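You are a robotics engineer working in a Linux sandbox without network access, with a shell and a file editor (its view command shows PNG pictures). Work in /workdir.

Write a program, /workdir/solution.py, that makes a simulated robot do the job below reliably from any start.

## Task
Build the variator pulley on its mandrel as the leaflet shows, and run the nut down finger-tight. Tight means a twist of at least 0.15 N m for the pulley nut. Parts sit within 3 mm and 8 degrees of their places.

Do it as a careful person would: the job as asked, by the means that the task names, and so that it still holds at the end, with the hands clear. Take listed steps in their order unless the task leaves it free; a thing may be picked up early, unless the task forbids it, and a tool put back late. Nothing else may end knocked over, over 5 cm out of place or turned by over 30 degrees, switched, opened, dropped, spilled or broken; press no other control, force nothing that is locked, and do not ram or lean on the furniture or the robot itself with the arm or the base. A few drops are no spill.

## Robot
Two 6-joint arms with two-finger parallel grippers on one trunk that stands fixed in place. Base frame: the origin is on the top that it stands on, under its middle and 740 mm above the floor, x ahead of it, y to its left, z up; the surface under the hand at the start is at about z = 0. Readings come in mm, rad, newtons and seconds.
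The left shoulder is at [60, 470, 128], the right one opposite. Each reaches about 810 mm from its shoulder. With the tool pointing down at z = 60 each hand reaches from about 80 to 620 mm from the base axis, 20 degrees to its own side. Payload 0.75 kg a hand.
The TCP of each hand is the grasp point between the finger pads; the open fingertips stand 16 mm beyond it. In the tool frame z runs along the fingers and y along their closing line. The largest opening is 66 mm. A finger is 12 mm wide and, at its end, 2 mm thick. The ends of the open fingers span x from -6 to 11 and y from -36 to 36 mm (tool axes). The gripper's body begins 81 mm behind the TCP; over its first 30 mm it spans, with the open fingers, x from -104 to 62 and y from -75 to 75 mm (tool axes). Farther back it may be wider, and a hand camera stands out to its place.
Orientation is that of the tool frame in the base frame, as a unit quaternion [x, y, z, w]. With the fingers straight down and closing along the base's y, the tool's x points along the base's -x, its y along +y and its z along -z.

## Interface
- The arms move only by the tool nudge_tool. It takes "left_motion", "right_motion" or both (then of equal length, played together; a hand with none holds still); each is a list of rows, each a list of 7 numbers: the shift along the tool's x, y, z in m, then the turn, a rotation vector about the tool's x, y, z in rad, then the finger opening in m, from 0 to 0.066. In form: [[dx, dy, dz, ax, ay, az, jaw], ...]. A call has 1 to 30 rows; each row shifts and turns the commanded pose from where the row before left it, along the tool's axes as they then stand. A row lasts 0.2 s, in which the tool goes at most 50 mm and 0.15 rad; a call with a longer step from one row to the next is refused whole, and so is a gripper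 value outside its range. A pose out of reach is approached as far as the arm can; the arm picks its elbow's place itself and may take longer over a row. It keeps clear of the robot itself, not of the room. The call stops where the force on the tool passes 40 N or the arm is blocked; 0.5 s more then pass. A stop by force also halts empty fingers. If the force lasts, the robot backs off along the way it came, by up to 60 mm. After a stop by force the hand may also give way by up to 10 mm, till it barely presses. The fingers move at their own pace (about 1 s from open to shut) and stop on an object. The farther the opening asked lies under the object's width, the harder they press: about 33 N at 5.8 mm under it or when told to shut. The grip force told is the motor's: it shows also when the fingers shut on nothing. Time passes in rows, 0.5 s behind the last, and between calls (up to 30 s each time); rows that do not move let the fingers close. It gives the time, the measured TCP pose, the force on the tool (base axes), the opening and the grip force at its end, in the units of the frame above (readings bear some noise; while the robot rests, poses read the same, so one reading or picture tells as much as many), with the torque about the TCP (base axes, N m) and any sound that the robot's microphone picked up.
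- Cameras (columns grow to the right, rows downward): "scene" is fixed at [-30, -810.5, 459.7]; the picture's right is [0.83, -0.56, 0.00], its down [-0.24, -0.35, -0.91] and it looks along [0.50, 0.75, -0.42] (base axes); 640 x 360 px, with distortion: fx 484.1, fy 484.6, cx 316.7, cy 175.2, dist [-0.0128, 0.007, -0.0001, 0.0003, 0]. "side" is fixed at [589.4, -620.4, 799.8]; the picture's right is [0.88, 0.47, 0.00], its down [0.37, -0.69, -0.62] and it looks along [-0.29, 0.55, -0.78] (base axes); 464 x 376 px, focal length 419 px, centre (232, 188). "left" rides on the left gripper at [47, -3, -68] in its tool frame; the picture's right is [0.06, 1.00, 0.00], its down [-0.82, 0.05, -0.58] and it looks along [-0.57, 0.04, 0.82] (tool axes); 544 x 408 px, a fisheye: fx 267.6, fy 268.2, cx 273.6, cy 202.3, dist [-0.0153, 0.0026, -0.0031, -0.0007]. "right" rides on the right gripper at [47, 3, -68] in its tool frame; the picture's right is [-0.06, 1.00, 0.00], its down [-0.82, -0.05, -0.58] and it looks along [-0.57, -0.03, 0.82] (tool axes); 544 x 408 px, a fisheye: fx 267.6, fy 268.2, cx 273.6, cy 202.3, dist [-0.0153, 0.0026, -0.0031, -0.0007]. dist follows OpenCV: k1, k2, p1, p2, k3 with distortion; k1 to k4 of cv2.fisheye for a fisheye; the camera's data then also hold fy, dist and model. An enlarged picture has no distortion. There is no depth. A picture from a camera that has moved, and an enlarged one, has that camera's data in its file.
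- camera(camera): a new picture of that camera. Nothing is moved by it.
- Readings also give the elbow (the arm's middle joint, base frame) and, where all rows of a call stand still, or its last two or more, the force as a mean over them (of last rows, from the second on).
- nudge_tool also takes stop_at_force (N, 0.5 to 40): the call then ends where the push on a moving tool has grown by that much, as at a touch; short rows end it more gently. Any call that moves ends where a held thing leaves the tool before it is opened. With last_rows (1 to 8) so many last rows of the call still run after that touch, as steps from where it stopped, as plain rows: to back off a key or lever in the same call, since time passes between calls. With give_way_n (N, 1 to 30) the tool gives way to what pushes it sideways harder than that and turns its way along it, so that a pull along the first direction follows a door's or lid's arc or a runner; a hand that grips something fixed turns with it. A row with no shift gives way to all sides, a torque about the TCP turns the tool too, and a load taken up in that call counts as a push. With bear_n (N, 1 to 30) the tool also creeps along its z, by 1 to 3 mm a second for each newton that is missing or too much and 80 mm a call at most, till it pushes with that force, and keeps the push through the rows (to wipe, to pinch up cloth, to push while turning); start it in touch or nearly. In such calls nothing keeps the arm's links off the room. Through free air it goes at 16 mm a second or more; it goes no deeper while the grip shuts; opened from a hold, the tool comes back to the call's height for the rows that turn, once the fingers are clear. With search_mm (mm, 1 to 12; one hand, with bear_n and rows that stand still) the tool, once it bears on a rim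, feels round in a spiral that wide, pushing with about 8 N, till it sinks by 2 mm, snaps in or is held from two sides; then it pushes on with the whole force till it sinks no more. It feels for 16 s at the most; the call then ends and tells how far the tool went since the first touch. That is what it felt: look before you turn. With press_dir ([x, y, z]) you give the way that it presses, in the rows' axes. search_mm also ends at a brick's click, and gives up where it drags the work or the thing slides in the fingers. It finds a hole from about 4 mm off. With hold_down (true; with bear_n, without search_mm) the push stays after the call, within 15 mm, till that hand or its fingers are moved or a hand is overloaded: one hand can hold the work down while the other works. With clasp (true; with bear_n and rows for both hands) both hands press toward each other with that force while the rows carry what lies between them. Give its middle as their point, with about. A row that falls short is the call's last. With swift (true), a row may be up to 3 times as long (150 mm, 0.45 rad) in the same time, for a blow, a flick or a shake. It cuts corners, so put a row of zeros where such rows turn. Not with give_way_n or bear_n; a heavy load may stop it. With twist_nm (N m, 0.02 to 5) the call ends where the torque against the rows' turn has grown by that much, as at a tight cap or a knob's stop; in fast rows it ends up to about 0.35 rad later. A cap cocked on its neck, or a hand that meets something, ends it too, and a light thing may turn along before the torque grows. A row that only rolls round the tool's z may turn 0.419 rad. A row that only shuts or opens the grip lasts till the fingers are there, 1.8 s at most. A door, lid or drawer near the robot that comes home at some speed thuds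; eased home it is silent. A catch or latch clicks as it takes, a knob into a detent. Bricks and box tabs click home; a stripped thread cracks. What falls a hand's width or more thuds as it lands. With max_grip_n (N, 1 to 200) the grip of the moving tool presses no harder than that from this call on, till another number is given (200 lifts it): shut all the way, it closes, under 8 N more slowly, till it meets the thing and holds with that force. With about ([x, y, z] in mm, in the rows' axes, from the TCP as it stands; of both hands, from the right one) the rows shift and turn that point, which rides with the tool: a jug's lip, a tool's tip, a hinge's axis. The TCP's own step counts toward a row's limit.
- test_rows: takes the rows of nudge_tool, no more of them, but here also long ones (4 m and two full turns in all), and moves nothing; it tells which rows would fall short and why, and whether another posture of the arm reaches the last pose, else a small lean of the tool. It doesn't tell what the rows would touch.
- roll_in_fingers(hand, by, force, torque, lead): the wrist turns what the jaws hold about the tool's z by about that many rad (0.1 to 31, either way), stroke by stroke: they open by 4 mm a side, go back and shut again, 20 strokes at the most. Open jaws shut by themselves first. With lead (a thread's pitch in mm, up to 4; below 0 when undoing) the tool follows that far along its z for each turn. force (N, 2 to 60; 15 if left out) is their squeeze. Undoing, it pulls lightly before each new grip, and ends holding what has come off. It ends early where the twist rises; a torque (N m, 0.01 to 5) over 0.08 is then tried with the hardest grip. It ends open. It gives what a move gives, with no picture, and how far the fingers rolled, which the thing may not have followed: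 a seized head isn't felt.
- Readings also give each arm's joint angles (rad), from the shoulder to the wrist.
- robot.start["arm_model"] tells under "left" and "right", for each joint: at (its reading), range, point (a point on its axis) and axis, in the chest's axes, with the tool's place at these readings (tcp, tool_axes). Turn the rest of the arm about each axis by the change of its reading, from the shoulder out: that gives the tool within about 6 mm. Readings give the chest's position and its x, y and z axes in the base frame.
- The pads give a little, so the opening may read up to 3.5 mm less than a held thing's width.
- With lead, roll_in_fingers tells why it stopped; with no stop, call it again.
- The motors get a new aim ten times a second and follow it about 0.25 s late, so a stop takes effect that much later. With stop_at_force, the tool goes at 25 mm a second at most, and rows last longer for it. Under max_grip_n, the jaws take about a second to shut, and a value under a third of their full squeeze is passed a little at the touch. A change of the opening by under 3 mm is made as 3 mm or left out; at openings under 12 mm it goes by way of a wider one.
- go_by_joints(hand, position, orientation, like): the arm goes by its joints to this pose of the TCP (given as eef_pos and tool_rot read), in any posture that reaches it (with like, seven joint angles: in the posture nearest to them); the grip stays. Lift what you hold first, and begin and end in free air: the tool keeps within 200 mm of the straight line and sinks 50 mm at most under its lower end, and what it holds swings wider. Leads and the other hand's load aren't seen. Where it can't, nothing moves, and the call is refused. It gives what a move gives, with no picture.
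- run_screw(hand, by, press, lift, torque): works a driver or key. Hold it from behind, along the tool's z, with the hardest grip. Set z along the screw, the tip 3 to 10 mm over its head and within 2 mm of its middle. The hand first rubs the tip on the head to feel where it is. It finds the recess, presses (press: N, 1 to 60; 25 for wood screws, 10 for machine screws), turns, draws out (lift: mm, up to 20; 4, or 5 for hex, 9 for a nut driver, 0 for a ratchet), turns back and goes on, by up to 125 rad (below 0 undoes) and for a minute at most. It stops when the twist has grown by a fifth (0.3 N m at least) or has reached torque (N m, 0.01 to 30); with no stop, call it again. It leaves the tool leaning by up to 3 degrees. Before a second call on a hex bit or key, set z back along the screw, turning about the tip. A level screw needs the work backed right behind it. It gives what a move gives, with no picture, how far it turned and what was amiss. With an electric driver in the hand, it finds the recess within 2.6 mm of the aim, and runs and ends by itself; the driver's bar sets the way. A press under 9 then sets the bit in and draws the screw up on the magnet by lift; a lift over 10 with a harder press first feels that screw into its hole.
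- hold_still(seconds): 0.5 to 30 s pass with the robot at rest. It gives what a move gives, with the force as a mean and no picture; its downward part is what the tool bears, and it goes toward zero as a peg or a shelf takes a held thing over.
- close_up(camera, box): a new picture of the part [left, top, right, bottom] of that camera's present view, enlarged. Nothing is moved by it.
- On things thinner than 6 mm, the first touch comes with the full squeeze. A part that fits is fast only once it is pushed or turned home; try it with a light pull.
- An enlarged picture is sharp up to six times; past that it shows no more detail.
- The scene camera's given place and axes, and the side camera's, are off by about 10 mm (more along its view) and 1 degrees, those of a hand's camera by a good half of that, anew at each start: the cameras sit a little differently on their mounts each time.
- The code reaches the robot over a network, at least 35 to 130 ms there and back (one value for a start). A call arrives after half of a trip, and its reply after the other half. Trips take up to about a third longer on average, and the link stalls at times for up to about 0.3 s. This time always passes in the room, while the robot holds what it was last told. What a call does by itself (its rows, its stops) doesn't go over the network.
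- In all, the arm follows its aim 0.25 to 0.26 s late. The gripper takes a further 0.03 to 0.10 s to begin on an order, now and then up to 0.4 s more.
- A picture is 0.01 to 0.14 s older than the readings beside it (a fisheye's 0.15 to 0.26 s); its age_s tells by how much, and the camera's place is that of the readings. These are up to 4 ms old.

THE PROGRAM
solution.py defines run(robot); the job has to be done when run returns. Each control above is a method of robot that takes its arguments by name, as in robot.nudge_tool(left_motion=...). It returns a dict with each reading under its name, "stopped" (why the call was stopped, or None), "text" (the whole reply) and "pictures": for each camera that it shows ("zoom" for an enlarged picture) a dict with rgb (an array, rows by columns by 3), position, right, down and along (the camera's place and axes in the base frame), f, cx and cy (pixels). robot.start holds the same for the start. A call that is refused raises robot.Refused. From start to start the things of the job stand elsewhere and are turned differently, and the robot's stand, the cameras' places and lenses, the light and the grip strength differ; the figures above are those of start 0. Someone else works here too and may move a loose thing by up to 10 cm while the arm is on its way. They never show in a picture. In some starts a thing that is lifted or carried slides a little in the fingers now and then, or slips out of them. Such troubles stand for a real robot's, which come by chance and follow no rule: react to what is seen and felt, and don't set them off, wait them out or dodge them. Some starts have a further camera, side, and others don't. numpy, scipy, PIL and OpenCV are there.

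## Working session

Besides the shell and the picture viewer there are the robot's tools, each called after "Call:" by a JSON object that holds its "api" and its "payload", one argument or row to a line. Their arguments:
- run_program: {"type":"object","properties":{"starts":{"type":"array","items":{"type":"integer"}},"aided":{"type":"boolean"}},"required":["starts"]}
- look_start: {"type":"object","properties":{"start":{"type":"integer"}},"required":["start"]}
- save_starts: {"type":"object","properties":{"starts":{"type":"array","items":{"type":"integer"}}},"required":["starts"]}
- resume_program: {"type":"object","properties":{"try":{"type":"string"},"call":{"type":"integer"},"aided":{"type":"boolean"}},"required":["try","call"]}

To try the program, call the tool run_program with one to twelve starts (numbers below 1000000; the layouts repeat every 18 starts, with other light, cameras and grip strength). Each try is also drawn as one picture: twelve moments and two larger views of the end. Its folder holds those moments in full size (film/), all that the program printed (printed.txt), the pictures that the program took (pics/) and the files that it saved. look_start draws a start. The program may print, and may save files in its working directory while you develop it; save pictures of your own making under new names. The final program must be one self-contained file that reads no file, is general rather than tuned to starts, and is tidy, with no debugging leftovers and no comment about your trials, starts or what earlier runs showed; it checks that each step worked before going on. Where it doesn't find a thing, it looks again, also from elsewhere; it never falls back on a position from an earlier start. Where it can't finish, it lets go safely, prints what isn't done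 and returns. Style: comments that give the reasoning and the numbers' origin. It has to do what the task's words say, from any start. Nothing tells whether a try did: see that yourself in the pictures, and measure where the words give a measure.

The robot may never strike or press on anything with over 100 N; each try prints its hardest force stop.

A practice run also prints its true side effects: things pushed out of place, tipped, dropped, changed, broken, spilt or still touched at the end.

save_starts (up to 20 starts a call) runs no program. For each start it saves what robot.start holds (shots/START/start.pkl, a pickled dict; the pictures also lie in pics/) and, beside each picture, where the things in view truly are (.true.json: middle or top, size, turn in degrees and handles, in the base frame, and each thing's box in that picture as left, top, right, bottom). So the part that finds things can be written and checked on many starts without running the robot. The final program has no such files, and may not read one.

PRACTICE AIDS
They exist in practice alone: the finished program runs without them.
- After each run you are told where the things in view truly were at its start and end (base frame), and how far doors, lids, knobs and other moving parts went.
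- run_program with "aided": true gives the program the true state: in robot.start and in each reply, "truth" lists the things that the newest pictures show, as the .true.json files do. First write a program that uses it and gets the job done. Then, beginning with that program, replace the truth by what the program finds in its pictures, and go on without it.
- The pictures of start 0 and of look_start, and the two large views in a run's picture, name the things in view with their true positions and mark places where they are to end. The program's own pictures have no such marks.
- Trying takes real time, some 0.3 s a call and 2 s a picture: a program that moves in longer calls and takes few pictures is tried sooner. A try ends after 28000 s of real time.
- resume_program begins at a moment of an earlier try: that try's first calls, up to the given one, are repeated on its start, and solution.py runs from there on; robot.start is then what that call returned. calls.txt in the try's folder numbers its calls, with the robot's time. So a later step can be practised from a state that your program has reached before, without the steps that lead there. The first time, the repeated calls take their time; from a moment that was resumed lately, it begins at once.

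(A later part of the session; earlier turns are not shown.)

```bash
cd /workdir && wc -l src/*.py x1.py mk.sh mock.py && cat mk.sh x1.py && cat src/a_geom.py src/b_view.py
```

```text
  214 src/a_geom.py
  215 src/b_view.py
  240 src/c_parts.py
   84 src/d_kin.py
   86 src/e_arm.py
  112 src/f_room.py
  198 src/g_hand.py
   63 src/h_calibrate.py
  119 src/i_chart.py
  159 src/j_lookout.py
   63 src/k_stack.py
   90 src/l_plan.py
  208 src/m_job.py
   12 x1.py
    2 mk.sh
   47 mock.py
 1912 total
#!/bin/bash
cd /workdir; cat src/[a-y]_*.py "$@" > solution.py


import pickle,time,sys
np.set_printoptions(precision=2,suppress=True,linewidth=200)
OUT=open('out.txt','w'); KEPT=[0]
def say(*a): print(*a,file=OUT,flush=True)
def keep(name,view,items):
    im=cv2.resize(view.rgb,None,fx=1.5,fy=1.5,interpolation=cv2.INTER_CUBIC); raw=im.copy()
    for k,(shape,T) in enumerate(items):
        hid=np.concatenate([NOTHING]+[apply(t,s.triangles) for s,t in items if s is not shape])
        for u in (view.pixels(view.edge_samples(shape,T,hid)[0])+.5)*1.5-.5: cv2.circle(im,(int(round(u[0])),int(round(u[1]))),1,[(0,255,255),(255,0,255)][k%2],-1)
    KEPT[0]+=1; cv2.imwrite('k%03d_%s.jpg'%(KEPT[0],name),im[...,::-1]); print('    [k%03d]'%KEPT[0],file=OUT)
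import collections
import contextlib
import functools
import itertools
import math

import cv2
import numpy as np
from scipy import ndimage
from scipy.optimize import least_squares
from scipy.spatial.transform import Rotation

DEG = math.pi / 180
X, Y, Z = np.eye(3)
inv = np.linalg.inv


# --------------------------------------------------------------------------
# Poses are 4x4 matrices; lengths are in mm.
# --------------------------------------------------------------------------

def rot(vector):
    return cv2.Rodrigues(np.asarray(vector, float))[0]


def rotvec(matrix):
    m = matrix
    sine = np.array([m[2, 1] - m[1, 2], m[0, 2] - m[2, 0], m[1, 0] - m[0, 1]]) / 2
    cosine, size = (m[0, 0] + m[1, 1] + m[2, 2] - 1) / 2, math.sqrt(sine @ sine)
    if cosine < -0.99:
        return Rotation.from_matrix(m[:3, :3]).as_rotvec()
    return sine * (math.atan2(size, cosine) / size if size > 1e-12 else 1.0)


def spin(axis, angles):
    """Rotation matrices round one axis by an angle or an array of them."""
    x, y, z = axis
    cross = np.array([[0, -z, y], [z, 0, -x], [-y, x, 0]])
    angles = np.asarray(angles)[..., None, None]
    return np.eye(3) + np.sin(angles) * cross + (1 - np.cos(angles)) * (cross @ cross)


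def pose(position=(0, 0, 0), rotation=np.eye(3)):
    """A pose, or a stack of them if positions or rotations come as stacks."""
    out = np.zeros(np.broadcast_shapes(np.shape(position)[:-1], np.shape(rotation)[:-2]) + (4, 4))
    out[..., :3, :3], out[..., :3, 3], out[..., 3, 3] = rotation, position, 1
    return out


def turned(vector, about=(0, 0, 0)):
    """The pose that turns by a rotation vector round a point."""
    rotation = rot(vector)
    return pose(about - rotation @ about, rotation)


def upright(position, yaw=0.0):
    return pose(position, spin(Z, yaw))


def raised(p, height):
    return pose(Z * height) @ p


def apply(p, points):
    return np.asarray(points, float) @ p[:3, :3].T + p[:3, 3]


def unit(v):
    v = np.asarray(v, float)
    return v / (np.linalg.norm(v, axis=-1, keepdims=True) + 1e-12)


def norm(v):
    return float(np.linalg.norm(v))


def wrap(angle, period=2 * math.pi):
    return (angle + period / 2) % period - period / 2


def heading(v):
    return math.atan2(v[1], v[0])


def polar(radius, angle, z=0.0):
    return np.array([radius * math.cos(angle), radius * math.sin(angle), z])


def angle_between(a, b):
    return math.acos(np.clip(unit(a) @ unit(b), -1, 1))


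def swing(a, b):
    """Rotation vector of the shortest turn from direction a to direction b."""
    return unit(np.cross(a, b)) * angle_between(a, b)


def difference(a, b):
    """Shift and turn, in the outer axes, that lead from pose b to pose a."""
    return np.r_[a[:3, 3] - b[:3, 3], rotvec(a[:3, :3] @ b[:3, :3].T)]


def displaced(p, step):
    return pose(p[:3, 3] + step[:3], rot(step[3:]) @ p[:3, :3])


# --------------------------------------------------------------------------
# Shapes: triangles that hide things, and edges that show in a picture.
# --------------------------------------------------------------------------

NOTHING = np.zeros((0, 3, 3))


class Shape:
    def __init__(self):
        self.triangles = NOTHING
        self.points = np.zeros((0, 3))
        self.tangents = np.zeros((0, 3))
        self.cylinders = []

    def line(self, a, b, step=1.0):
        a, b = np.asarray(a, float), np.asarray(b, float)
        count = max(1, round(norm(b - a) / step))
        share = (np.arange(count)[:, None] + 0.5) / count
        return self._edge(a + share * (b - a), np.tile(unit(b - a), (count, 1)))

    def outline(self, corners, step=1.0):
        for a, b in zip(corners, np.roll(corners, -1, axis=0)):
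            self.line(a, b, step)
        return self

    def circle(self, radius, z, step=1.0, start=0.0, end=2 * math.pi):
        count = max(3, round((end - start) * radius / step))
        a = start + (end - start) * (np.arange(count) + 0.5) / count
        return self._edge(np.c_[radius * np.cos(a), radius * np.sin(a), np.full(count, z)],
                          np.c_[-np.sin(a), np.cos(a), np.zeros(count)])

    def flanks(self, radius, low, high, step=1.0):
        """The two outline edges of a cylinder round z; they depend on the view."""
        self.cylinders.append((radius, np.arange(low + step / 2, high, step)))
        return self

    def lathe(self, profile, sides=24):
        """Surface of revolution round z through the (radius, z) points."""
        a = np.arange(sides) * 2 * math.pi / sides
        rings = [np.c_[r * np.cos(a), r * np.sin(a), np.full(sides, z)] for r, z in profile]
        for lower, upper in zip(rings, rings[1:]):
            self._band(lower, upper)
        return self

    def block(self, lower, upper):
        """Solid between two convex polygons with matching corners."""
        lower, upper = np.asarray(lower, float), np.asarray(upper, float)
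        self._band(lower, upper)
        for cap in (lower, upper):
            self._faces([cap[[0, i, i + 1]] for i in range(1, len(cap) - 1)])
        return self

    def box(self, low, high):
        (x0, y0, z0), (x1, y1, z1) = low, high
        return self.block(rectangle(x0, x1, y0, y1, z0), rectangle(x0, x1, y0, y1, z1))

    def add(self, other, placement):
        self._faces(apply(placement, other.triangles))
        if placement[2, 2] > 0.999 and norm(placement[:2, 3]) < 0.5:
            self.cylinders += [(radius, heights + placement[2, 3]) for radius, heights in other.cylinders]
        return self._edge(apply(placement, other.points), other.tangents @ placement[:3, :3].T)

    def samples(self, eye):
        """Edge points and their directions for an eye given in the shape's own frame."""
        points, tangents = [self.points], [self.tangents]
        reach = math.hypot(eye[0], eye[1])
        for radius, heights in self.cylinders:
            if reach > 1.5 * radius:
                for side in (-1, 1):
                    foot = polar(radius, heading(eye) + side * math.acos(radius / reach))
                    points.append(foot + heights[:, None] * Z)
                    tangents.append(np.tile(Z, (len(heights), 1)))
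        return np.vstack(points), np.vstack(tangents)

    def _edge(self, points, tangents):
        self.points = np.vstack([self.points, points])
        self.tangents = np.vstack([self.tangents, tangents])
        return self

    def _faces(self, triangles):
        self.triangles = np.concatenate([self.triangles, np.reshape(triangles, (-1, 3, 3))])

    def _band(self, lower, upper):
        lower_next, upper_next = np.roll(lower, -1, axis=0), np.roll(upper, -1, axis=0)
        self._faces(np.stack([lower, lower_next, upper_next], axis=1))
        self._faces(np.stack([lower, upper_next, upper], axis=1))


def rectangle(x0, x1, y0, y1, z):
    return np.array([[x0, y0, z], [x1, y0, z], [x1, y1, z], [x0, y1, z]], float)


def hexagon(radius, z):
    return np.array([polar(radius, i * 60 * DEG, z) for i in range(6)])


def first_hit(eye, rays, triangles):
    """Distance along each unit ray to the nearest triangle (inf where there is none)."""
    if not len(triangles) or not len(rays):
        return np.full(len(rays), np.inf)
    a, b, c = np.moveaxis(triangles - eye, 1, 0)
    walls = [np.cross(a, b), np.cross(b, c), np.cross(c, a)]
    volume = np.einsum('ij,ij->i', a, walls[1])
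    u, v, w = (np.float32(rays) @ np.float32(wall.T * np.sign(volume)) for wall in walls)
    ray, face = np.nonzero((u > 0) & (v > 0) & (w > 0))
    out = np.full(len(rays), np.inf)
    np.minimum.at(out, ray, np.abs(volume[face]) / (u[ray, face] + v[ray, face] + w[ray, face]))
    return out


# --------------------------------------------------------------------------
# Pictures, and fitting a shape's edges to them.
# --------------------------------------------------------------------------

EDGE_FLOOR = 0.16   # colour step (root of 8-bit values, over 2 px) that stands out of the grain


class Lens:
    """Projection of one picture, in the camera's own frame."""

    def __init__(self, picture):
        self.focal = np.array([picture['f'], picture.get('fy', picture['f'])], float)
        self.centre = np.array([picture['cx'], picture['cy']], float) - 0.5
        self.model, self.dist = picture.get('model'), picture.get('dist')
        self.size = np.array(picture['rgb'].shape[1::-1])

    def _radius(self, angle):
        """Distance from the picture's centre, in focal lengths, of a ray so far off the axis."""
        if self.model == 'fisheye':
            return angle * np.polyval([*self.dist[::-1], 1], angle ** 2)
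        r = np.tan(np.minimum(angle, 1.5))
        return r * np.polyval([self.dist[1], self.dist[0], 1], r ** 2) if self.model else r

    def pixels(self, points):
        side = np.linalg.norm(points[..., :2], axis=-1, keepdims=True) + 1e-9
        radius = self._radius(np.arctan2(side, points[..., 2:]))
        return points[..., :2] / side * radius * self.focal + self.centre

    def rays(self, pixels):
        flat = (pixels - self.centre) / self.focal
        angles = np.linspace(0, 1.4, 1400)
        angle = np.interp(np.linalg.norm(flat, axis=-1, keepdims=True), self._radius(angles), angles)
        return np.concatenate([unit(flat) * np.sin(angle), np.cos(angle)], axis=-1)

    def shows(self, pixels, margin=2):
        inside = np.all((pixels >= margin) & (pixels <= self.size - 1 - margin), axis=-1)
        if self.model == 'fisheye':  # the image circle ends 1.07 focal lengths out
            inside &= np.linalg.norm((pixels - self.centre) / self.focal, axis=-1) < 1.03
        return inside


def stated_pose(picture):
    u, _, vt = np.linalg.svd(np.column_stack([picture[k] for k in ('right', 'down', 'along')]))
    return pose(picture['position'], u @ vt)


def lookup(image, pixels):
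    """Bilinear values of an image at an (n, m, 2) array of pixel places."""
    return cv2.remap(image, np.float32(pixels), None, cv2.INTER_LINEAR, borderMode=cv2.BORDER_REPLICATE)


class View:
    """A picture with its lens and the camera's pose."""

    def __init__(self, picture, camera):
        self.lens, self.camera, self.rgb = Lens(picture), camera, picture['rgb']
        # The square root evens out contrast between lit and shaded places.
        self.tone = cv2.GaussianBlur(np.sqrt(np.float32(self.rgb) + 4), (0, 0), 0.8)
        self.blockers, self.maps = NOTHING, {}

    @property
    def eye(self):
        return self.camera[:3, 3]

    def pixels(self, points):
        return self.lens.pixels(apply(inv(self.camera), points))

    def rays(self, pixels):
        return self.lens.rays(np.asarray(pixels, float)) @ self.camera[:3, :3].T

    def on_level(self, pixels, z):
        rays = self.rays(pixels)
        return self.eye + rays * (z - self.eye[2]) / np.minimum(rays[..., 2:], -1e-3)

    def scale(self, point):
        """Pixels per mm at a point, across the line of sight."""
        across = unit(np.cross(point - self.eye, self.camera[:3, 1]))
        return norm(self.pixels(point + across) - self.pixels(point))

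    def sees(self, points, triangles, slack=0.7):
        """Which points lie in the picture with nothing in front of them."""
        seen = self.lens.shows(self.pixels(points))
        offsets = points[seen] - self.eye
        hit = first_hit(self.eye, unit(offsets), np.concatenate([triangles, self.blockers]))
        seen[seen] = hit > np.linalg.norm(offsets, axis=1) - slack
        return seen

    def edge_samples(self, shape, placement, hiding=NOTHING, most=1500):
        """The shape's visible edge points and their directions."""
        points, tangents = shape.samples(apply(inv(placement), self.eye))
        chosen = slice(None, None, math.ceil(len(points) / most))
        points, tangents = apply(placement, points[chosen]), tangents[chosen] @ placement[:3, :3].T
        seen = self.sees(points, np.concatenate([apply(placement, shape.triangles), hiding]))
        seen &= np.abs(np.sum(unit(points - self.eye) * tangents, axis=1)) < 0.985
        return points[seen], tangents[seen]

    def edge_normals(self, points, tangents):
        """Pixel places of edge points, and the unit normals of the edges there."""
        pixels = self.pixels(points)
        along = unit(self.pixels(points + 0.1 * tangents) - pixels)
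        return pixels, np.stack([-along[..., 1], along[..., 0]], axis=-1)

    def find_edges(self, pixels, normals, reach, keep=3):
        """Offsets along each normal of the strongest colour steps, and their strengths."""
        step = max(0.5, reach / 24)
        count = math.ceil(reach / step) + 3
        offsets = np.arange(-count, count + 1) * step
        along = np.c_[normals[:, 1], -normals[:, 0]][:, None]
        line = pixels[:, None] + normals[:, None] * offsets[:, None]
        profile = sum(lookup(self.tone, line + along * shift) for shift in (-3, -1.5, 0, 1.5, 3)) / 5
        lag = max(1, round(1 / step))
        slope = np.linalg.norm(profile[:, 2 * lag:] - profile[:, :-2 * lag], axis=2)
        before, here, after = slope[:, :-2], slope[:, 1:-1], slope[:, 2:]
        peaks = np.where((here > before) & (here >= after) & (here > EDGE_FLOOR), here, 0)
        place = offsets[lag + 1:-lag - 1] + step * 0.5 * (after - before) / np.maximum(2 * here - before - after, 1e-6)
        best = np.argsort(-peaks, axis=1)[:, :keep]
        return np.take_along_axis(place, best, 1), np.take_along_axis(peaks, best, 1)

    def edge_maps(self, shrink):
        """For each of eight directions, how clear an edge lies near each place of the shrunk picture."""
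        if shrink not in self.maps:
            small = cv2.resize(self.tone, None, fx=1 / shrink, fy=1 / shrink, interpolation=cv2.INTER_AREA)
            gx, gy = (cv2.Sobel(small, -1, a, 1 - a) / 4 for a in (1, 0))
            maps = []
            for angle in np.arange(8) * math.pi / 8:
                c, s = math.cos(angle), math.sin(angle)
                clear = np.linalg.norm(c * gx + s * gy, axis=2) - 1.5 * np.linalg.norm(s * gx - c * gy, axis=2)
                clear = cv2.dilate(np.maximum(clear - EDGE_FLOOR, 0), np.ones((3, 3)))
                maps.append(clear / (clear + 4 * EDGE_FLOOR))
            self.maps[shrink] = np.array(maps)
        return self.maps[shrink]

    def slide(self, shape, placement, reach, hiding=NOTHING, shrink=2):
        """Shift a shape across the view, by up to reach mm, to where its edges agree best."""
        points, tangents = self.edge_samples(shape, placement, hiding, most=240)
        if len(points) < 12:
            return 0.0, placement
        pixels, normals = self.edge_normals(points, tangents)
        middle = points.mean(axis=0)
        r = math.ceil(reach * self.scale(middle) / shrink)
        maps = np.pad(self.edge_maps(shrink), ((0, 0), (r, r + 1), (r, r + 1)))
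        kinds = np.round(np.arctan2(normals[:, 1], normals[:, 0]) * 8 / math.pi).astype(int) % 8
        score = sum(maps[kind, v:v + 2 * r + 1, u:u + 2 * r + 1]
                    for kind, (u, v) in zip(kinds, np.int32((pixels + 0.5) / shrink)))
        score = cv2.GaussianBlur(score / len(points), (0, 0), 0.8)
        shift = shrink * (np.array(np.unravel_index(score.argmax(), score.shape))[::-1] - r)
        moved = self.eye + self.rays(self.pixels(middle) + shift) * norm(middle - self.eye)
        return float(score.max()), pose(moved - middle) @ placement


def edge_weights(misfit, strength, spread):
    """How much each candidate edge counts, given how far it lies from the model's edge."""
    like = np.minimum(strength / (4 * EDGE_FLOOR), 1) * np.exp(-0.5 * (misfit / spread) ** 2)
    return like / (like.sum(axis=1, keepdims=True) + 0.15)


Fit = collections.namedtuple('Fit', 'pose match support')
# A shape in a picture, the triangles that hide it, and its pose on the body that is being fitted.
Sight = collections.namedtuple('Sight', 'view shape hiding offset', defaults=(NOTHING, np.eye(4)))


def fit_edges(sights, start, spread, frame=None, expected=None, reaches=(8, 5, 3, 2)):
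    """Move a pose till the shape's edges lie on the pictures' edges.

    spread: how far the pose may be from the expected one, in mm along and degrees round
    the axes of frame (by default the base's axes through the shape's origin).
    match is the share of the visible edges that were found. support weighs the edges found
    against those missed, so that of two poses that both match, the one that explains more wins.
    """
    expected = start if expected is None else expected
    frame = pose(start[:3, 3]) if frame is None else frame
    prior = np.diag(1 / (np.array(spread) * [1, 1, 1, DEG, DEG, DEG]) ** 2)
    current = start
    for reach in reaches:
        found = []
        for view, shape, hiding, offset in sights:
            points, tangents = view.edge_samples(shape, current @ offset, hiding)
            if len(points) >= 12:
                pixels, normals = view.edge_normals(points, tangents)
                across = unit(np.cross(tangents, points - view.eye))
                gain = np.sum((view.pixels(points + 0.1 * across) - pixels) * normals, axis=1) / 0.1
                slope = across * gain[:, None] @ frame[:3, :3]
                # Neighbouring samples share their errors: the shape is good to about 0.06 mm, an edge
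                # to half a pixel, and a picture is worth some forty independent samples.
                trust = min(1, 40 / len(points)) / (0.5 ** 2 + (0.06 * gain) ** 2)
                found.append((np.c_[slope, np.cross(apply(inv(frame), points), slope)], trust,
                              *view.find_edges(pixels, normals, reach)))
        if not found:
            return Fit(start, 0.0, 0.0)
        jacobian, trust, offsets, strengths = (np.concatenate(column) for column in zip(*found))
        so_far = difference(inv(frame) @ current @ inv(expected) @ frame, np.eye(4))
        step = np.zeros(6)
        for share in (2, 2, 3, 3, 4, 4):
            weights = edge_weights(offsets - (jacobian @ step)[:, None], strengths, max(reach / share, 0.8))
            information = jacobian.T @ (jacobian * (trust * weights.sum(axis=1))[:, None])
            step = np.linalg.solve(information + prior,
                                   jacobian.T @ (trust * np.sum(weights * offsets, axis=1)) - prior @ so_far)
        current = frame @ pose(step[:3], rot(step[3:])) @ inv(frame) @ current
    found = weights.sum(axis=1)
    return Fit(current, float(found.mean()), float(np.sum(found - 0.4)))


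def best_fits(view, kind, guesses, spread, reach, hiding=NOTHING, keep=3, frame=None):
    """Fits from the most promising of several guesses, each up to reach mm off; the best comes first."""
    # Shrunk to a radius of some 35 px, a shape may be 5 degrees or a twentieth of its size off.
    shrink = int(np.clip(round(kind.radius * view.scale(apply(guesses[0], kind.middle)) / 35), 2, 6))
    slid = [view.slide(kind.shape, guess, reach, hiding, shrink) + (guess,) for guess in guesses]
    fits = []
    for _, start, guess in sorted(slid, key=lambda s: -s[0])[:keep]:
        fits.append(fit_edges([Sight(view, kind.shape, hiding)], start, spread,
                              pose(apply(start, kind.middle)) if frame is None else frame, guess,
                              reaches=(4 * shrink, 3 * shrink, 2 * shrink, 4, 3, 2)))
    return sorted(fits, key=lambda fit: -fit.support)
```

```bash
cd /workdir && cat src/c_parts.py src/d_kin.py src/e_arm.py
```

```text
# --------------------------------------------------------------------------
# The things, as measured from enlarged pictures. A part has z along its axis
# (or up, as it is built in) and its origin at the middle of its foot.
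# --------------------------------------------------------------------------

SEAT_Z = 44.4          # top of the fixed face's cone, on which the bush stands
TIP_Z = 101.9          # end of the mandrel's thread
BUSH_HEIGHT = 33.0
PLATE_HEIGHT = 10.6
WASHER_HEIGHT = 3.0
RIB_TOP = 38.0         # above the sliding face's foot, like its rim
TIP = pose((3.3, 0, 16), rot(Y * 4.05 * DEG))   # middle of the fingers' ends, and their lean, in the tool


def post_shape():
    """The round part of the mandrel: the fixed face, the shaft and its thread."""
    shape = Shape().lathe([(0, 29.3), (56, 29.3), (56, 32.2), (40, 36.2), (6.85, SEAT_Z)], 32)
    shape.lathe([(6.85, SEAT_Z), (6.85, 86.6), (5.95, 87.6), (5.95, 100.4), (4.9, TIP_Z), (0, TIP_Z)], 16)
    shape.circle(56, 32.2, 2.5).circle(56, 29.3, 5).circle(6.85, SEAT_Z).circle(4.9, TIP_Z, 0.6)
    return shape.flanks(6.85, 46, 86).flanks(5.95, 89, 100, 0.7)


def mandrel_shape():
    """The whole mandrel. Its blue base has edges only, because parts may stand on it."""
    shape = post_shape()
    bolt = Shape().block(hexagon(4.2, 10), hexagon(4.2, 13.5)).outline(hexagon(4.2, 13.5), 1.4)
    for sx, sy in itertools.product((-1, 1), repeat=2):
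        shape.add(bolt, upright((sx * 53, sy * 63, 0), 90 * DEG))
    for side in (-1, 1):
        shape.line((side * 64.6, -62, 9.3), (side * 64.6, 62, 9.3), 3)
        shape.line((-52, side * 74.8, 9.3), (52, side * 74.8, 9.3), 3)
    return shape


def bush_shape():
    h = BUSH_HEIGHT
    shape = Shape().lathe([(7.05, 0), (9.2, 0), (10, 0.9), (10, h - 0.9), (9.2, h), (7.05, h), (7.05, 0)])
    for rim, end in ((0.9, 0), (h - 0.9, h)):
        shape.circle(10, rim, 0.7).circle(9.2, end, 0.7).circle(7.05, end, 0.5)
    return shape.flanks(10, 1, h - 1, 0.5)


def face_shape():
    """The sliding face, with a rib on x and the roller channels at 30, 90, ... degrees."""
    shape = Shape().lathe([(14, 0), (56, 10), (56, 12.6), (48, 12.6), (48, RIB_TOP), (44.6, RIB_TOP),
                           (44.6, 18.2), (17.6, 12)], 36)
    shape.lathe([(17.6, 12), (17.6, 24.2), (14, 24.2), (14, 31.2), (11.2, 31.2), (10.16, 30.2), (10.16, 0), (14, 0)])
    shape.circle(56, 12.6, 3).circle(48, RIB_TOP, 2).circle(44.6, RIB_TOP, 2)
    shape.circle(14, 31.2).circle(11.2, 31.2).circle(17.6, 24.2, 2).circle(14, 24.2, 2)

    def wedge(channel, z):
        half = (43.3 - 2 * channel) * math.tan(30 * DEG)
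        return np.array([(2 * channel, 0, z), (43.3, -half, z), (43.3, half, z)])

    wall = Shape().block(wedge(7.62, 12), wedge(7.62, 21.2)).block(wedge(8.62, 21.2), wedge(8.62, 22.2))
    point, left, right = wedge(8.62, 22.2)
    wall.line(point, left, 1.5).line(point, right, 1.5)
    rib = Shape().box((36.4, -2, 22.2), (44.6, 2, 36.1))
    rib.block(rectangle(36.4, 44.6, -2, 2, 36.1), rectangle(36.4, 44.6, -1.07, 1.07, RIB_TOP))
    rib.line((36.4, -1.07, RIB_TOP), (36.4, 1.07, RIB_TOP), 0.4)
    for side in (-1, 1):
        rib.line((36.4, side * 2, 36.1), (44.6, side * 2, 36.1), 0.7)
        rib.line((36.4, side * 1.07, RIB_TOP), (44.6, side * 1.07, RIB_TOP), 0.7)
        rib.line((36.4, side * 2, 22.2), (36.4, side * 2, 36.1), 0.7)
    for i in range(6):
        shape.add(wall, turned(Z * i * 60 * DEG))
    for i in range(3):
        shape.add(rib, turned(Z * i * 120 * DEG))
    return shape


def plate_shape():
    """The ramp plate, with a notch on x."""
    radius, thick, half, bottom = 43.7, 2.5, 5.73, 31.2
    gap, mouth = math.asin(half / radius), math.sqrt(radius ** 2 - half ** 2)
    sector = np.array([polar(radius, a) for a in np.linspace(gap, 120 * DEG - gap, 10)]
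                      + [polar(9, 90 * DEG - 9.5 * DEG), polar(9, 30 * DEG + 9.5 * DEG)])
    third = Shape().block(sector, sector + Z * thick).box((7.15, -half, 0), (bottom, half, thick))
    third.circle(radius, thick, 1.5, gap, 120 * DEG - gap).circle(radius, 0, 3, gap, 120 * DEG - gap)
    for z in (0, thick):
        third.line((bottom, -half, z), (bottom, half, z), 0.7)
        for side in (-1, 1):
            third.line((bottom, side * half, z), (mouth, side * half, z), 0.7)
    pad = Shape().box((17.5, -5.1, thick), (38.7, 5.1, 3.9)).outline(rectangle(17.5, 38.7, -5.1, 5.1, 3.9), 3)
    shape = Shape().lathe([(12, 0), (12, PLATE_HEIGHT), (7.15, PLATE_HEIGHT), (7.15, 0)])
    for i in range(3):
        shape.add(third, turned(Z * i * 120 * DEG))
    for i in range(6):
        shape.add(pad, turned(Z * (30 + i * 60) * DEG))
    return shape.circle(12, PLATE_HEIGHT, 0.7).circle(7.15, PLATE_HEIGHT, 0.5).circle(12, thick)


def roller_shape():
    """A roller, with its origin in its middle."""
    shape = Shape().lathe([(0, -7), (8.2, -7), (9, -6.2), (9, 6.2), (8.2, 7), (0, 7)], 20).flanks(9, -6, 6, 0.35)
    for end in (-1, 1):
        shape.circle(9, end * 6.2, 0.7).circle(8.2, end * 7, 0.7).circle(6.6, end * 7.1).circle(3, end * 7.1)
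    return shape


def guide_shape():
    """A slide guide: a head 11 x 16 on two legs, with the slot for the rib open toward x."""
    shape = Shape().box((-5.5, -8, 13), (5.5, 8, 20)).box((-5.5, -8, 10), (-1.5, 8, 13))
    shape.box((-5.5, -5.1, 1.9), (-1.5, 5.1, 10)).box((-5.5, -4.1, 0), (-1.5, 4.1, 1.9))
    shape.outline(rectangle(-5.5, 5.5, -8, 8, 20), 0.5)
    edges = [((-5.5, -4.1, 0), (-5.5, 4.1, 0)), ((-1.5, -8, 20), (-1.5, 8, 20))]     # a seam shows on its top
    for s in (-1, 1):
        shape.box((-1.5, s * 2.28, 10), (5.5, s * 8, 13)).box((-1.5, s * 2.28, 1.9), (5.5, s * 5.1, 10))
        edges += [((-5.5, s * 8, 10), (5.5, s * 8, 10)), ((-5.5, s * 4.1, 0), (5.5, s * 4.1, 0)),
                  ((5.5, s * 2.28, 1.9), (5.5, s * 2.28, 13)), ((5.5, s * 2.28, 13), (5.5, 0, 13))]
        for x in (-5.5, 5.5):
            edges += [((x, s * 8, 10), (x, s * 8, 20)), ((x, s * 8, 10), (x, s * 5.1, 10)),
                      ((x, s * 5.1, 10), (x, s * 5.1, 1.9)), ((x, s * 5.1, 1.9), (x, s * 4.1, 0))]
    for a, b in edges:
        shape.line(a, b, 0.5)
    return shape


def washer_shape():
    h = WASHER_HEIGHT
    shape = Shape().lathe([(6.13, 0), (15, 0), (15, h), (6.13, h), (6.13, 0)])
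    for z in (0, h):
        shape.circle(15, z, 0.6).circle(6.13, z, 0.6)
    return shape


def nut_shape():
    """The flange nut, with corners on x and flats 19 mm apart across y."""
    shape = Shape().lathe([(6.14, 14), (6.14, 0), (12.5, 0), (12.5, 2.1), (9.5, 2.1)])
    shape.block(hexagon(10.95, 2.1), hexagon(10.95, 13.9)).outline(hexagon(10.6, 14), 0.5)
    for corner in hexagon(10.95, 0):
        shape.line(corner + Z * 2.1, corner + Z * 13.5, 0.7)
    shape.outline(hexagon(10.95, 2.1)).circle(12.5, 2.1, 0.7).circle(12.5, 0, 0.7)
    return shape.circle(6.14, 14, 0.5).circle(6.14, 0, 0.5)


def leaflet_shape():
    """The leaflet: an A3 sheet that leans back on a prop, with its origin in the middle of its foot."""
    shape = Shape()
    for low in np.arange(0, 1, 0.04):
        shape.block(rectangle(145 * low + 0.5, 193, -211, 211, 267 * low),
                    rectangle(145 * (low + 0.04) + 0.5, 193, -211, 211, 267 * (low + 0.04)))
    return shape.outline(np.array([(0, -211, 0), (0, 211, 0), (145, 211, 267), (145, -211, 267)]), 6)


def finger_ring(opening, side, back):
    """Corners of a finger's cross-section so far behind its end. The pads part a little toward the hand."""
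    half, inner = 5.05 + 0.28 * back, opening / 2 - 0.14 + 0.1 * back
    return apply(TIP, rectangle(-half, half, side * inner, side * (inner + 1.6 + 0.354 * back), -back))


def fingers_shape(opening):
    shape = Shape()
    for side in (-1, 1):
        end, middle = finger_ring(opening, side, 0), finger_ring(opening, side, 45)
        shape.block(end, finger_ring(opening, side, 70)).outline(end, 0.4)
        for a, b in zip(end, middle):
            shape.line(a, b)
        window = finger_ring(opening, side, 17.7)[:2].mean(axis=0)   # point of the opening in the pad
        for share in (0.285, 0.715):
            shape.line(window, middle[0] + (middle[1] - middle[0]) * share)
    return shape


def grips(point, width, tilts, closings=(Y,), along=TIP[0, 3], deeper=0.0):
    """Tool poses in a part's frame, each with the width that it holds.

    The fingers come from the part's top, tilted by so many degrees round the closing line.
    Their ends meet the point (or go a little deeper) at that place along the tool's x.
    """
    turns = [spin(closing, tilt * DEG) @ np.column_stack([np.cross(closing, -Z), closing, -Z])
             for closing in closings for tilt in tilts]
    return [(pose(point, turn) @ pose((-along, 0, deeper - TIP[2, 3])), width) for turn in turns]


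class Kind:
    """What is known of one sort of part.

    rests: the directions in the part that can point up when it lies still; the first is as built in.
    order: in how many turns round its z it looks the same (0 if it is round).
    ends: whether it is the same with its ends swapped.
    steady: how many of the rests, from the first on, it can be set down in.
    final: how many of the holds, from the first on, it can be built in with.
    slack: how much higher than planned the fingers may come to rest and still get hold of it.
    """

    def __init__(self, name, count, shape, rests, order, holds=(), ends=False, slack=2.0, steady=None, final=None):
        self.name, self.count, self.shape, self.order, self.ends, self.slack = name, count, shape, order, ends, slack
        self.rests, self.steady, self.final = unit(rests), steady or len(rests), final or len(holds)
        self.grips, self.widths = np.array([g for g, _ in holds]), np.array([w for _, w in holds])
        self.corners = np.unique(shape.triangles.reshape(-1, 3).round(2), axis=0)
        self.middle = Z * (self.corners[:, 2].min() + self.corners[:, 2].max()) / 2
        self.radius = float(np.linalg.norm(self.corners - self.middle, axis=1).max())
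        self.symmetries = upright((0, 0, 0), np.linspace(0, 2 * math.pi, order or 24, endpoint=False))
        if ends:
            self.symmetries = np.concatenate([self.symmetries, self.symmetries @ turned(Y * math.pi, self.middle)])

    def resting(self, up, place, step):
        """The unlike poses, step apart in yaw, with that direction up and the middle over a place on the ground."""
        if abs(up[2]) > 0.999:
            period = 2 * math.pi / self.order if self.order else step
        else:
            period = math.pi if self.ends and not up[2] else 2 * math.pi
        tipped = rot(swing(up, Z)) if up[2] > -0.999 else rot(Y * math.pi)
        height = -((self.corners - self.middle) @ tipped[2]).min()
        turns = spin(Z, np.arange(0, period - 1e-6, step)) @ tipped
        return pose(place + Z * height - turns @ self.middle, turns)

    def equivalent(self, placement, like):
        """Of the poses that look the same as this one, the one that is turned most like another."""
        same = max(placement @ self.symmetries, key=lambda p: np.sum(p[:3, :3] * like[:3, :3]))
        return same if self.order else pose(same[:3, 3], rot(swing(like[:3, 2], same[:3, 2])) @ like[:3, :3])

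    def mismatch(self, a, b):
        """How far apart two poses of such a part are: mm at its middle, and degrees."""
        return norm(apply(a, self.middle) - apply(b, self.middle)), norm(difference(self.equivalent(a, b), b)[3:]) / DEG


ROUND_HUB = [polar(1, i * 15 * DEG) for i in range(8)]     # a third of a turn is all that differs
ALL_ROUND = range(-180, 180, 10)
# The fingers' ends go where they stay 2 mm or more above whatever the part stands on or in.
BUSH = Kind('steel bush', 1, bush_shape(), [Z, X], 0, grips(Z * 22, 20, range(-56, 57, 7)), ends=True)
FACE = Kind('sliding face', 1, face_shape(), [Z], 3, grips(Z * 26, 28, range(-30, 31, 6), ROUND_HUB))
ROLLER = Kind('roller', 6, roller_shape(), [X, Z], 0, ends=True,
              holds=[(pose(X * 2.5, np.column_stack([-Y, Z, -X])) @ pose(-TIP[:3, 3]), 14)]
              + grips(0 * Z, 18, range(-90, 91, 10), deeper=2), final=1)
PLATE = Kind('ramp plate', 1, plate_shape(), [Z], 3, grips(Z * 5.8, 24, range(-30, 31, 6), ROUND_HUB))
GUIDE = Kind('slide guide', 3, guide_shape(), [Z, X, -X, (0, 1, 0.36), (0, -1, 0.36), -Z], 1,
             grips(Z * 14.5, 16, ALL_ROUND, (Y, -Y)) + grips(Z * 14.5, 11, ALL_ROUND, (X, -X)))
WASHER = Kind('washer', 1, washer_shape(), [Z, (0.18, 0, 1)], 0, grips(-Z, 30, range(-20, 21, 8)), ends=True, slack=5.5, steady=1)
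# The nut is held on the roll axis, so that it can be turned. Corners and flange serve to set it upright.
NUT = Kind('nut', 1, nut_shape(), [Z, (0, 1, -0.21), -Z], 6,
           grips(Z * 6, 19, (0, -4, 4, -8, 8, *range(-45, 46, 15)), along=0) + grips(Z * 8, 21.9, range(-60, 61, 10), (X,))
           + grips(Z * 1, 25, range(120, 241, 10), (X,), deeper=2), final=5)
KINDS = [BUSH, FACE, ROLLER, PLATE, GUIDE, WASHER, NUT]     # in the leaflet's order
MANDREL = Kind('mandrel', 1, mandrel_shape(), [Z], 2)
LEAFLET = Kind('leaflet', 1, leaflet_shape(), [Z], 1)
POST = post_shape()


# --------------------------------------------------------------------------
# The arm's geometry: a two-link arm on a turntable, with a ball wrist.
# --------------------------------------------------------------------------

BASE, SHOULDER, ELBOW, FOREARM, WRIST, ROLL = range(6)
MOVING = [0, 1, 3, 4, 5, 6]               # the readings list seven joints; the third is fixed
LEAST_BEND = 0.36   # rad; a straighter elbow's friction reads as a force near the robot's 40 N stop
BASE_LIMIT = 1.338  # rad; turned farther, the robot finds that the arm would meet its body
LIMIT_MARGIN = np.array([0.012, 0.1, 0.1, 0.2, 0.1, 0.2])


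class Chain:
    """Kinematics of one arm. Angles count the same way for both; the left one's readings are mirrored."""

    def __init__(self, start, side):
        model = start['arm_model'][side]
        points = np.array(model['point'])[MOVING]
        mirror = np.sign(model['axis'][0][2])
        self.signs = np.array([mirror, 1, 1, mirror, 1, mirror])
        self.limits = np.array(model['range'])[MOVING]
        self.limits[BASE] = -BASE_LIMIT, BASE_LIMIT
        self.offsets = np.zeros(6)      # true joint angles less their readings
        self.shoulder = points[SHOULDER] + start['chest position']
        base, shoulder = (np.array(model['at'])[MOVING] * self.signs)[:2]
        self.upper = (spin(Z, base) @ spin(Y, shoulder)).T @ (points[ELBOW] - points[SHOULDER]) * (1, 0, 1)
        self.straight = math.atan2(self.upper[0], self.upper[2])    # the elbow's angle when it is straight
        self.lower = norm(points[WRIST] - points[ELBOW])
        self.hand = norm(model['tcp'] - points[WRIST])

    def links(self, q):
        """The tool's pose, and a point on each joint's axis and that axis."""
        table = spin(Z, q[BASE])
        elbow = self.shoulder + table @ spin(Y, q[SHOULDER]) @ self.upper
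        forearm = table @ spin(Y, q[SHOULDER] + q[ELBOW]) @ spin(Z, q[FOREARM])
        wrist = elbow + self.lower * forearm[:, 2]
        tool = forearm @ spin(Y, q[WRIST]) @ spin(Z, q[ROLL])
        return (pose(wrist + self.hand * tool[:, 2], tool),
                np.array([self.shoulder, self.shoulder, elbow, wrist, wrist, wrist]),
                np.array([Z, table[:, 1], table[:, 1], forearm[:, 2], forearm[:, 1], tool[:, 2]]))

    def forward(self, q):
        return self.links(q)[0]

    def jacobian(self, q):
        tool, points, axes = self.links(q)
        return tool, np.vstack([np.cross(axes, tool[:3, 3] - points).T, axes.T])

    def inverse(self, tools):
        """Joint angles with the elbow up, for a pose or a stack of them; nan where out of reach."""
        x, y, z = np.moveaxis(tools[..., :3, 3] - self.hand * tools[..., :3, 2] - self.shoulder, -1, 0)
        upper = norm(self.upper)
        cosine = (x * x + y * y + z * z - upper ** 2 - self.lower ** 2) / (2 * upper * self.lower)
        base, bend = np.arctan2(y, x), np.arccos(np.where(abs(cosine) <= 1, cosine, np.nan))
        shoulder = (np.arctan2(np.hypot(x, y), z) - self.straight
                    - np.arctan2(self.lower * np.sin(bend), upper + self.lower * np.cos(bend)))
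        elbow = bend + self.straight
        m = spin(Y, -shoulder - elbow) @ spin(Z, -base) @ tools[..., :3, :3]
        return np.stack([base, shoulder, elbow, np.arctan2(m[..., 1, 2], m[..., 0, 2]),
                         np.arccos(np.clip(m[..., 2, 2], -1, 1)), np.arctan2(m[..., 2, 1], -m[..., 2, 0])], axis=-1)

    def reaching(self, tool):
        """Joint angles that put the TCP there, leaning the tool outward if the arm is too short otherwise."""
        upper = norm(self.upper)
        longest = math.sqrt(upper ** 2 + self.lower ** 2 + 2 * upper * self.lower * math.cos(LEAST_BEND))
        out = tool[:3, 3] - self.shoulder
        cosine = (out @ out + self.hand ** 2 - longest ** 2) / (2 * norm(out) * self.hand)
        lean = angle_between(tool[:3, 2], out) - math.acos(np.clip(cosine, -1, 1))
        if lean > 0:
            tool = turned(unit(np.cross(tool[:3, 2], out)) * lean, tool[:3, 3]) @ tool
        return self.inverse(tool)

    def allows(self, q, margins=1):
        read, room = q - self.offsets, margins * LIMIT_MARGIN
        return np.all((read > self.limits[:, 0] + room) & (read < self.limits[:, 1] - room), axis=-1)

    def strain(self, tools):
        """How awkward poses are: 0 for an easy one with the fingers straight down, inf if out of reach."""
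        q = self.inverse(tools)
        bend = q[..., ELBOW] - self.straight
        lean = np.arccos(np.clip(-tools[..., 2, 2], -1, 1))
        strain = (lean / (30 * DEG)) ** 2 + (np.maximum(0.9 - bend, 0) / 0.3) ** 2 + (q[..., ROLL] / 3) ** 4
        return np.where(self.allows(q, 2.2) & (bend > LEAST_BEND + 0.08), strain, np.inf)


# --------------------------------------------------------------------------
# Driving an arm whose joints stick. A joint comes to rest at the edge of a
# friction band behind its aim, so the aim is put that far ahead of it.
# --------------------------------------------------------------------------

BAND_MIDDLE = np.array([0, -19, -1, 0, -3, 0]) / 1000     # rad, from slow ramps of each joint
BAND_HALF = np.array([2.8, 14, 6, 1.5, 3, 2.5]) / 1000
STANDS_STILL = np.array([0.4, 0.4, 1, 1.5, 0.8, 2]) / 1000  # smaller steps are not worth asking for
ROW_SHIFT, ROW_TURN = 45.0, 0.14                           # just inside the limits of one row
FULL_OPENING = 66.0


class Arm:
    def __init__(self, robot, side):
        self.robot, self.side, self.chain = robot, side, Chain(robot.start, side)
        self.trim = np.zeros(6)         # what the friction model has been missing lately
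        self.edge = np.array([1.0, -1, 1, 1, 1, 1])
        self.take(robot.start)
        self.opening = FULL_OPENING
        self.resynchronise()

    def read(self, name):
        return self.reply[f'{self.side}_{name}']

    def take(self, reply):
        self.reply = reply
        self.stated = pose(self.read('eef_pos'), Rotation.from_quat(self.read('tool_rot')).as_matrix())
        # The angles read to about 0.4 mrad and the position to 0.1 mm; together they are finer.
        angles = np.array(self.read('joint angles'))[MOVING] * self.chain.signs
        tool, jacobian = self.chain.jacobian(angles)
        lever = jacobian[:3] / 0.1
        self.angles = angles + np.linalg.solve(lever.T @ lever + np.eye(6) / 0.0004 ** 2,
                                               lever.T @ (self.stated[:3, 3] - tool[:3, 3]) / 0.1)

    @property
    def q(self):
        return self.angles + self.chain.offsets

    @property
    def tool(self):
        return self.chain.forward(self.q)

    def resynchronise(self):
        """Rows are steps from a commanded pose that is never told, so command a known one."""
        self.command, self.aim = self.stated, self.angles
        self.take(self.robot.go_by_joints(hand=self.side, position=self.read('eef_pos'),
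                                          orientation=self.read('tool_rot')))

    def send(self, aims, **options):
        """Command these joint angles one after another. Tells whether the arm was left to do so."""
        rows = []
        for aim in aims:
            step = difference(self.chain.forward(aim), self.command)
            count = max(1, math.ceil(norm(step[:3]) / ROW_SHIFT), math.ceil(norm(step[3:]) / ROW_TURN))
            for between in np.linspace(self.aim, aim, count + 1)[1:]:
                command = self.chain.forward(between)
                row = inv(self.command) @ command
                rows.append(np.r_[row[:3, 3] / 1000, rotvec(row), self.opening / 1000].tolist())
                self.command = command
            self.aim = aim
        for first in range(0, len(rows), 30):
            self.take(self.robot.nudge_tool(**{f'{self.side}_motion': rows[first:first + 30]}, **options))
            if self.reply['stopped']:
                self.command, self.aim = self.stated, self.angles
                return False
            if any('out of reach' in key for key in self.reply):
                self.resynchronise()
                return False
        return True

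    def follow(self, path, rest=0, learn=True, start=None):
        """Take the true joint angles along a path, then stand still for so many rows."""
        aims, aim, anchor = [], self.aim, self.q if start is None else start
        asked = np.zeros(6, bool)
        for q in path:
            moves = np.abs(q - anchor) > STANDS_STILL
            self.edge = np.where(moves, np.sign(q - anchor), self.edge)
            anchor, asked = np.where(moves, q, anchor), asked | moves
            aim = np.where(moves, q - self.chain.offsets + BAND_MIDDLE + self.edge * BAND_HALF + self.trim, aim)
            aims.append(aim)
        done = self.send(aims + [aim] * rest)
        if done and learn:
            self.trim = np.clip(self.trim + 0.6 * asked * (anchor - self.q), -0.03, 0.03)
        return done
```

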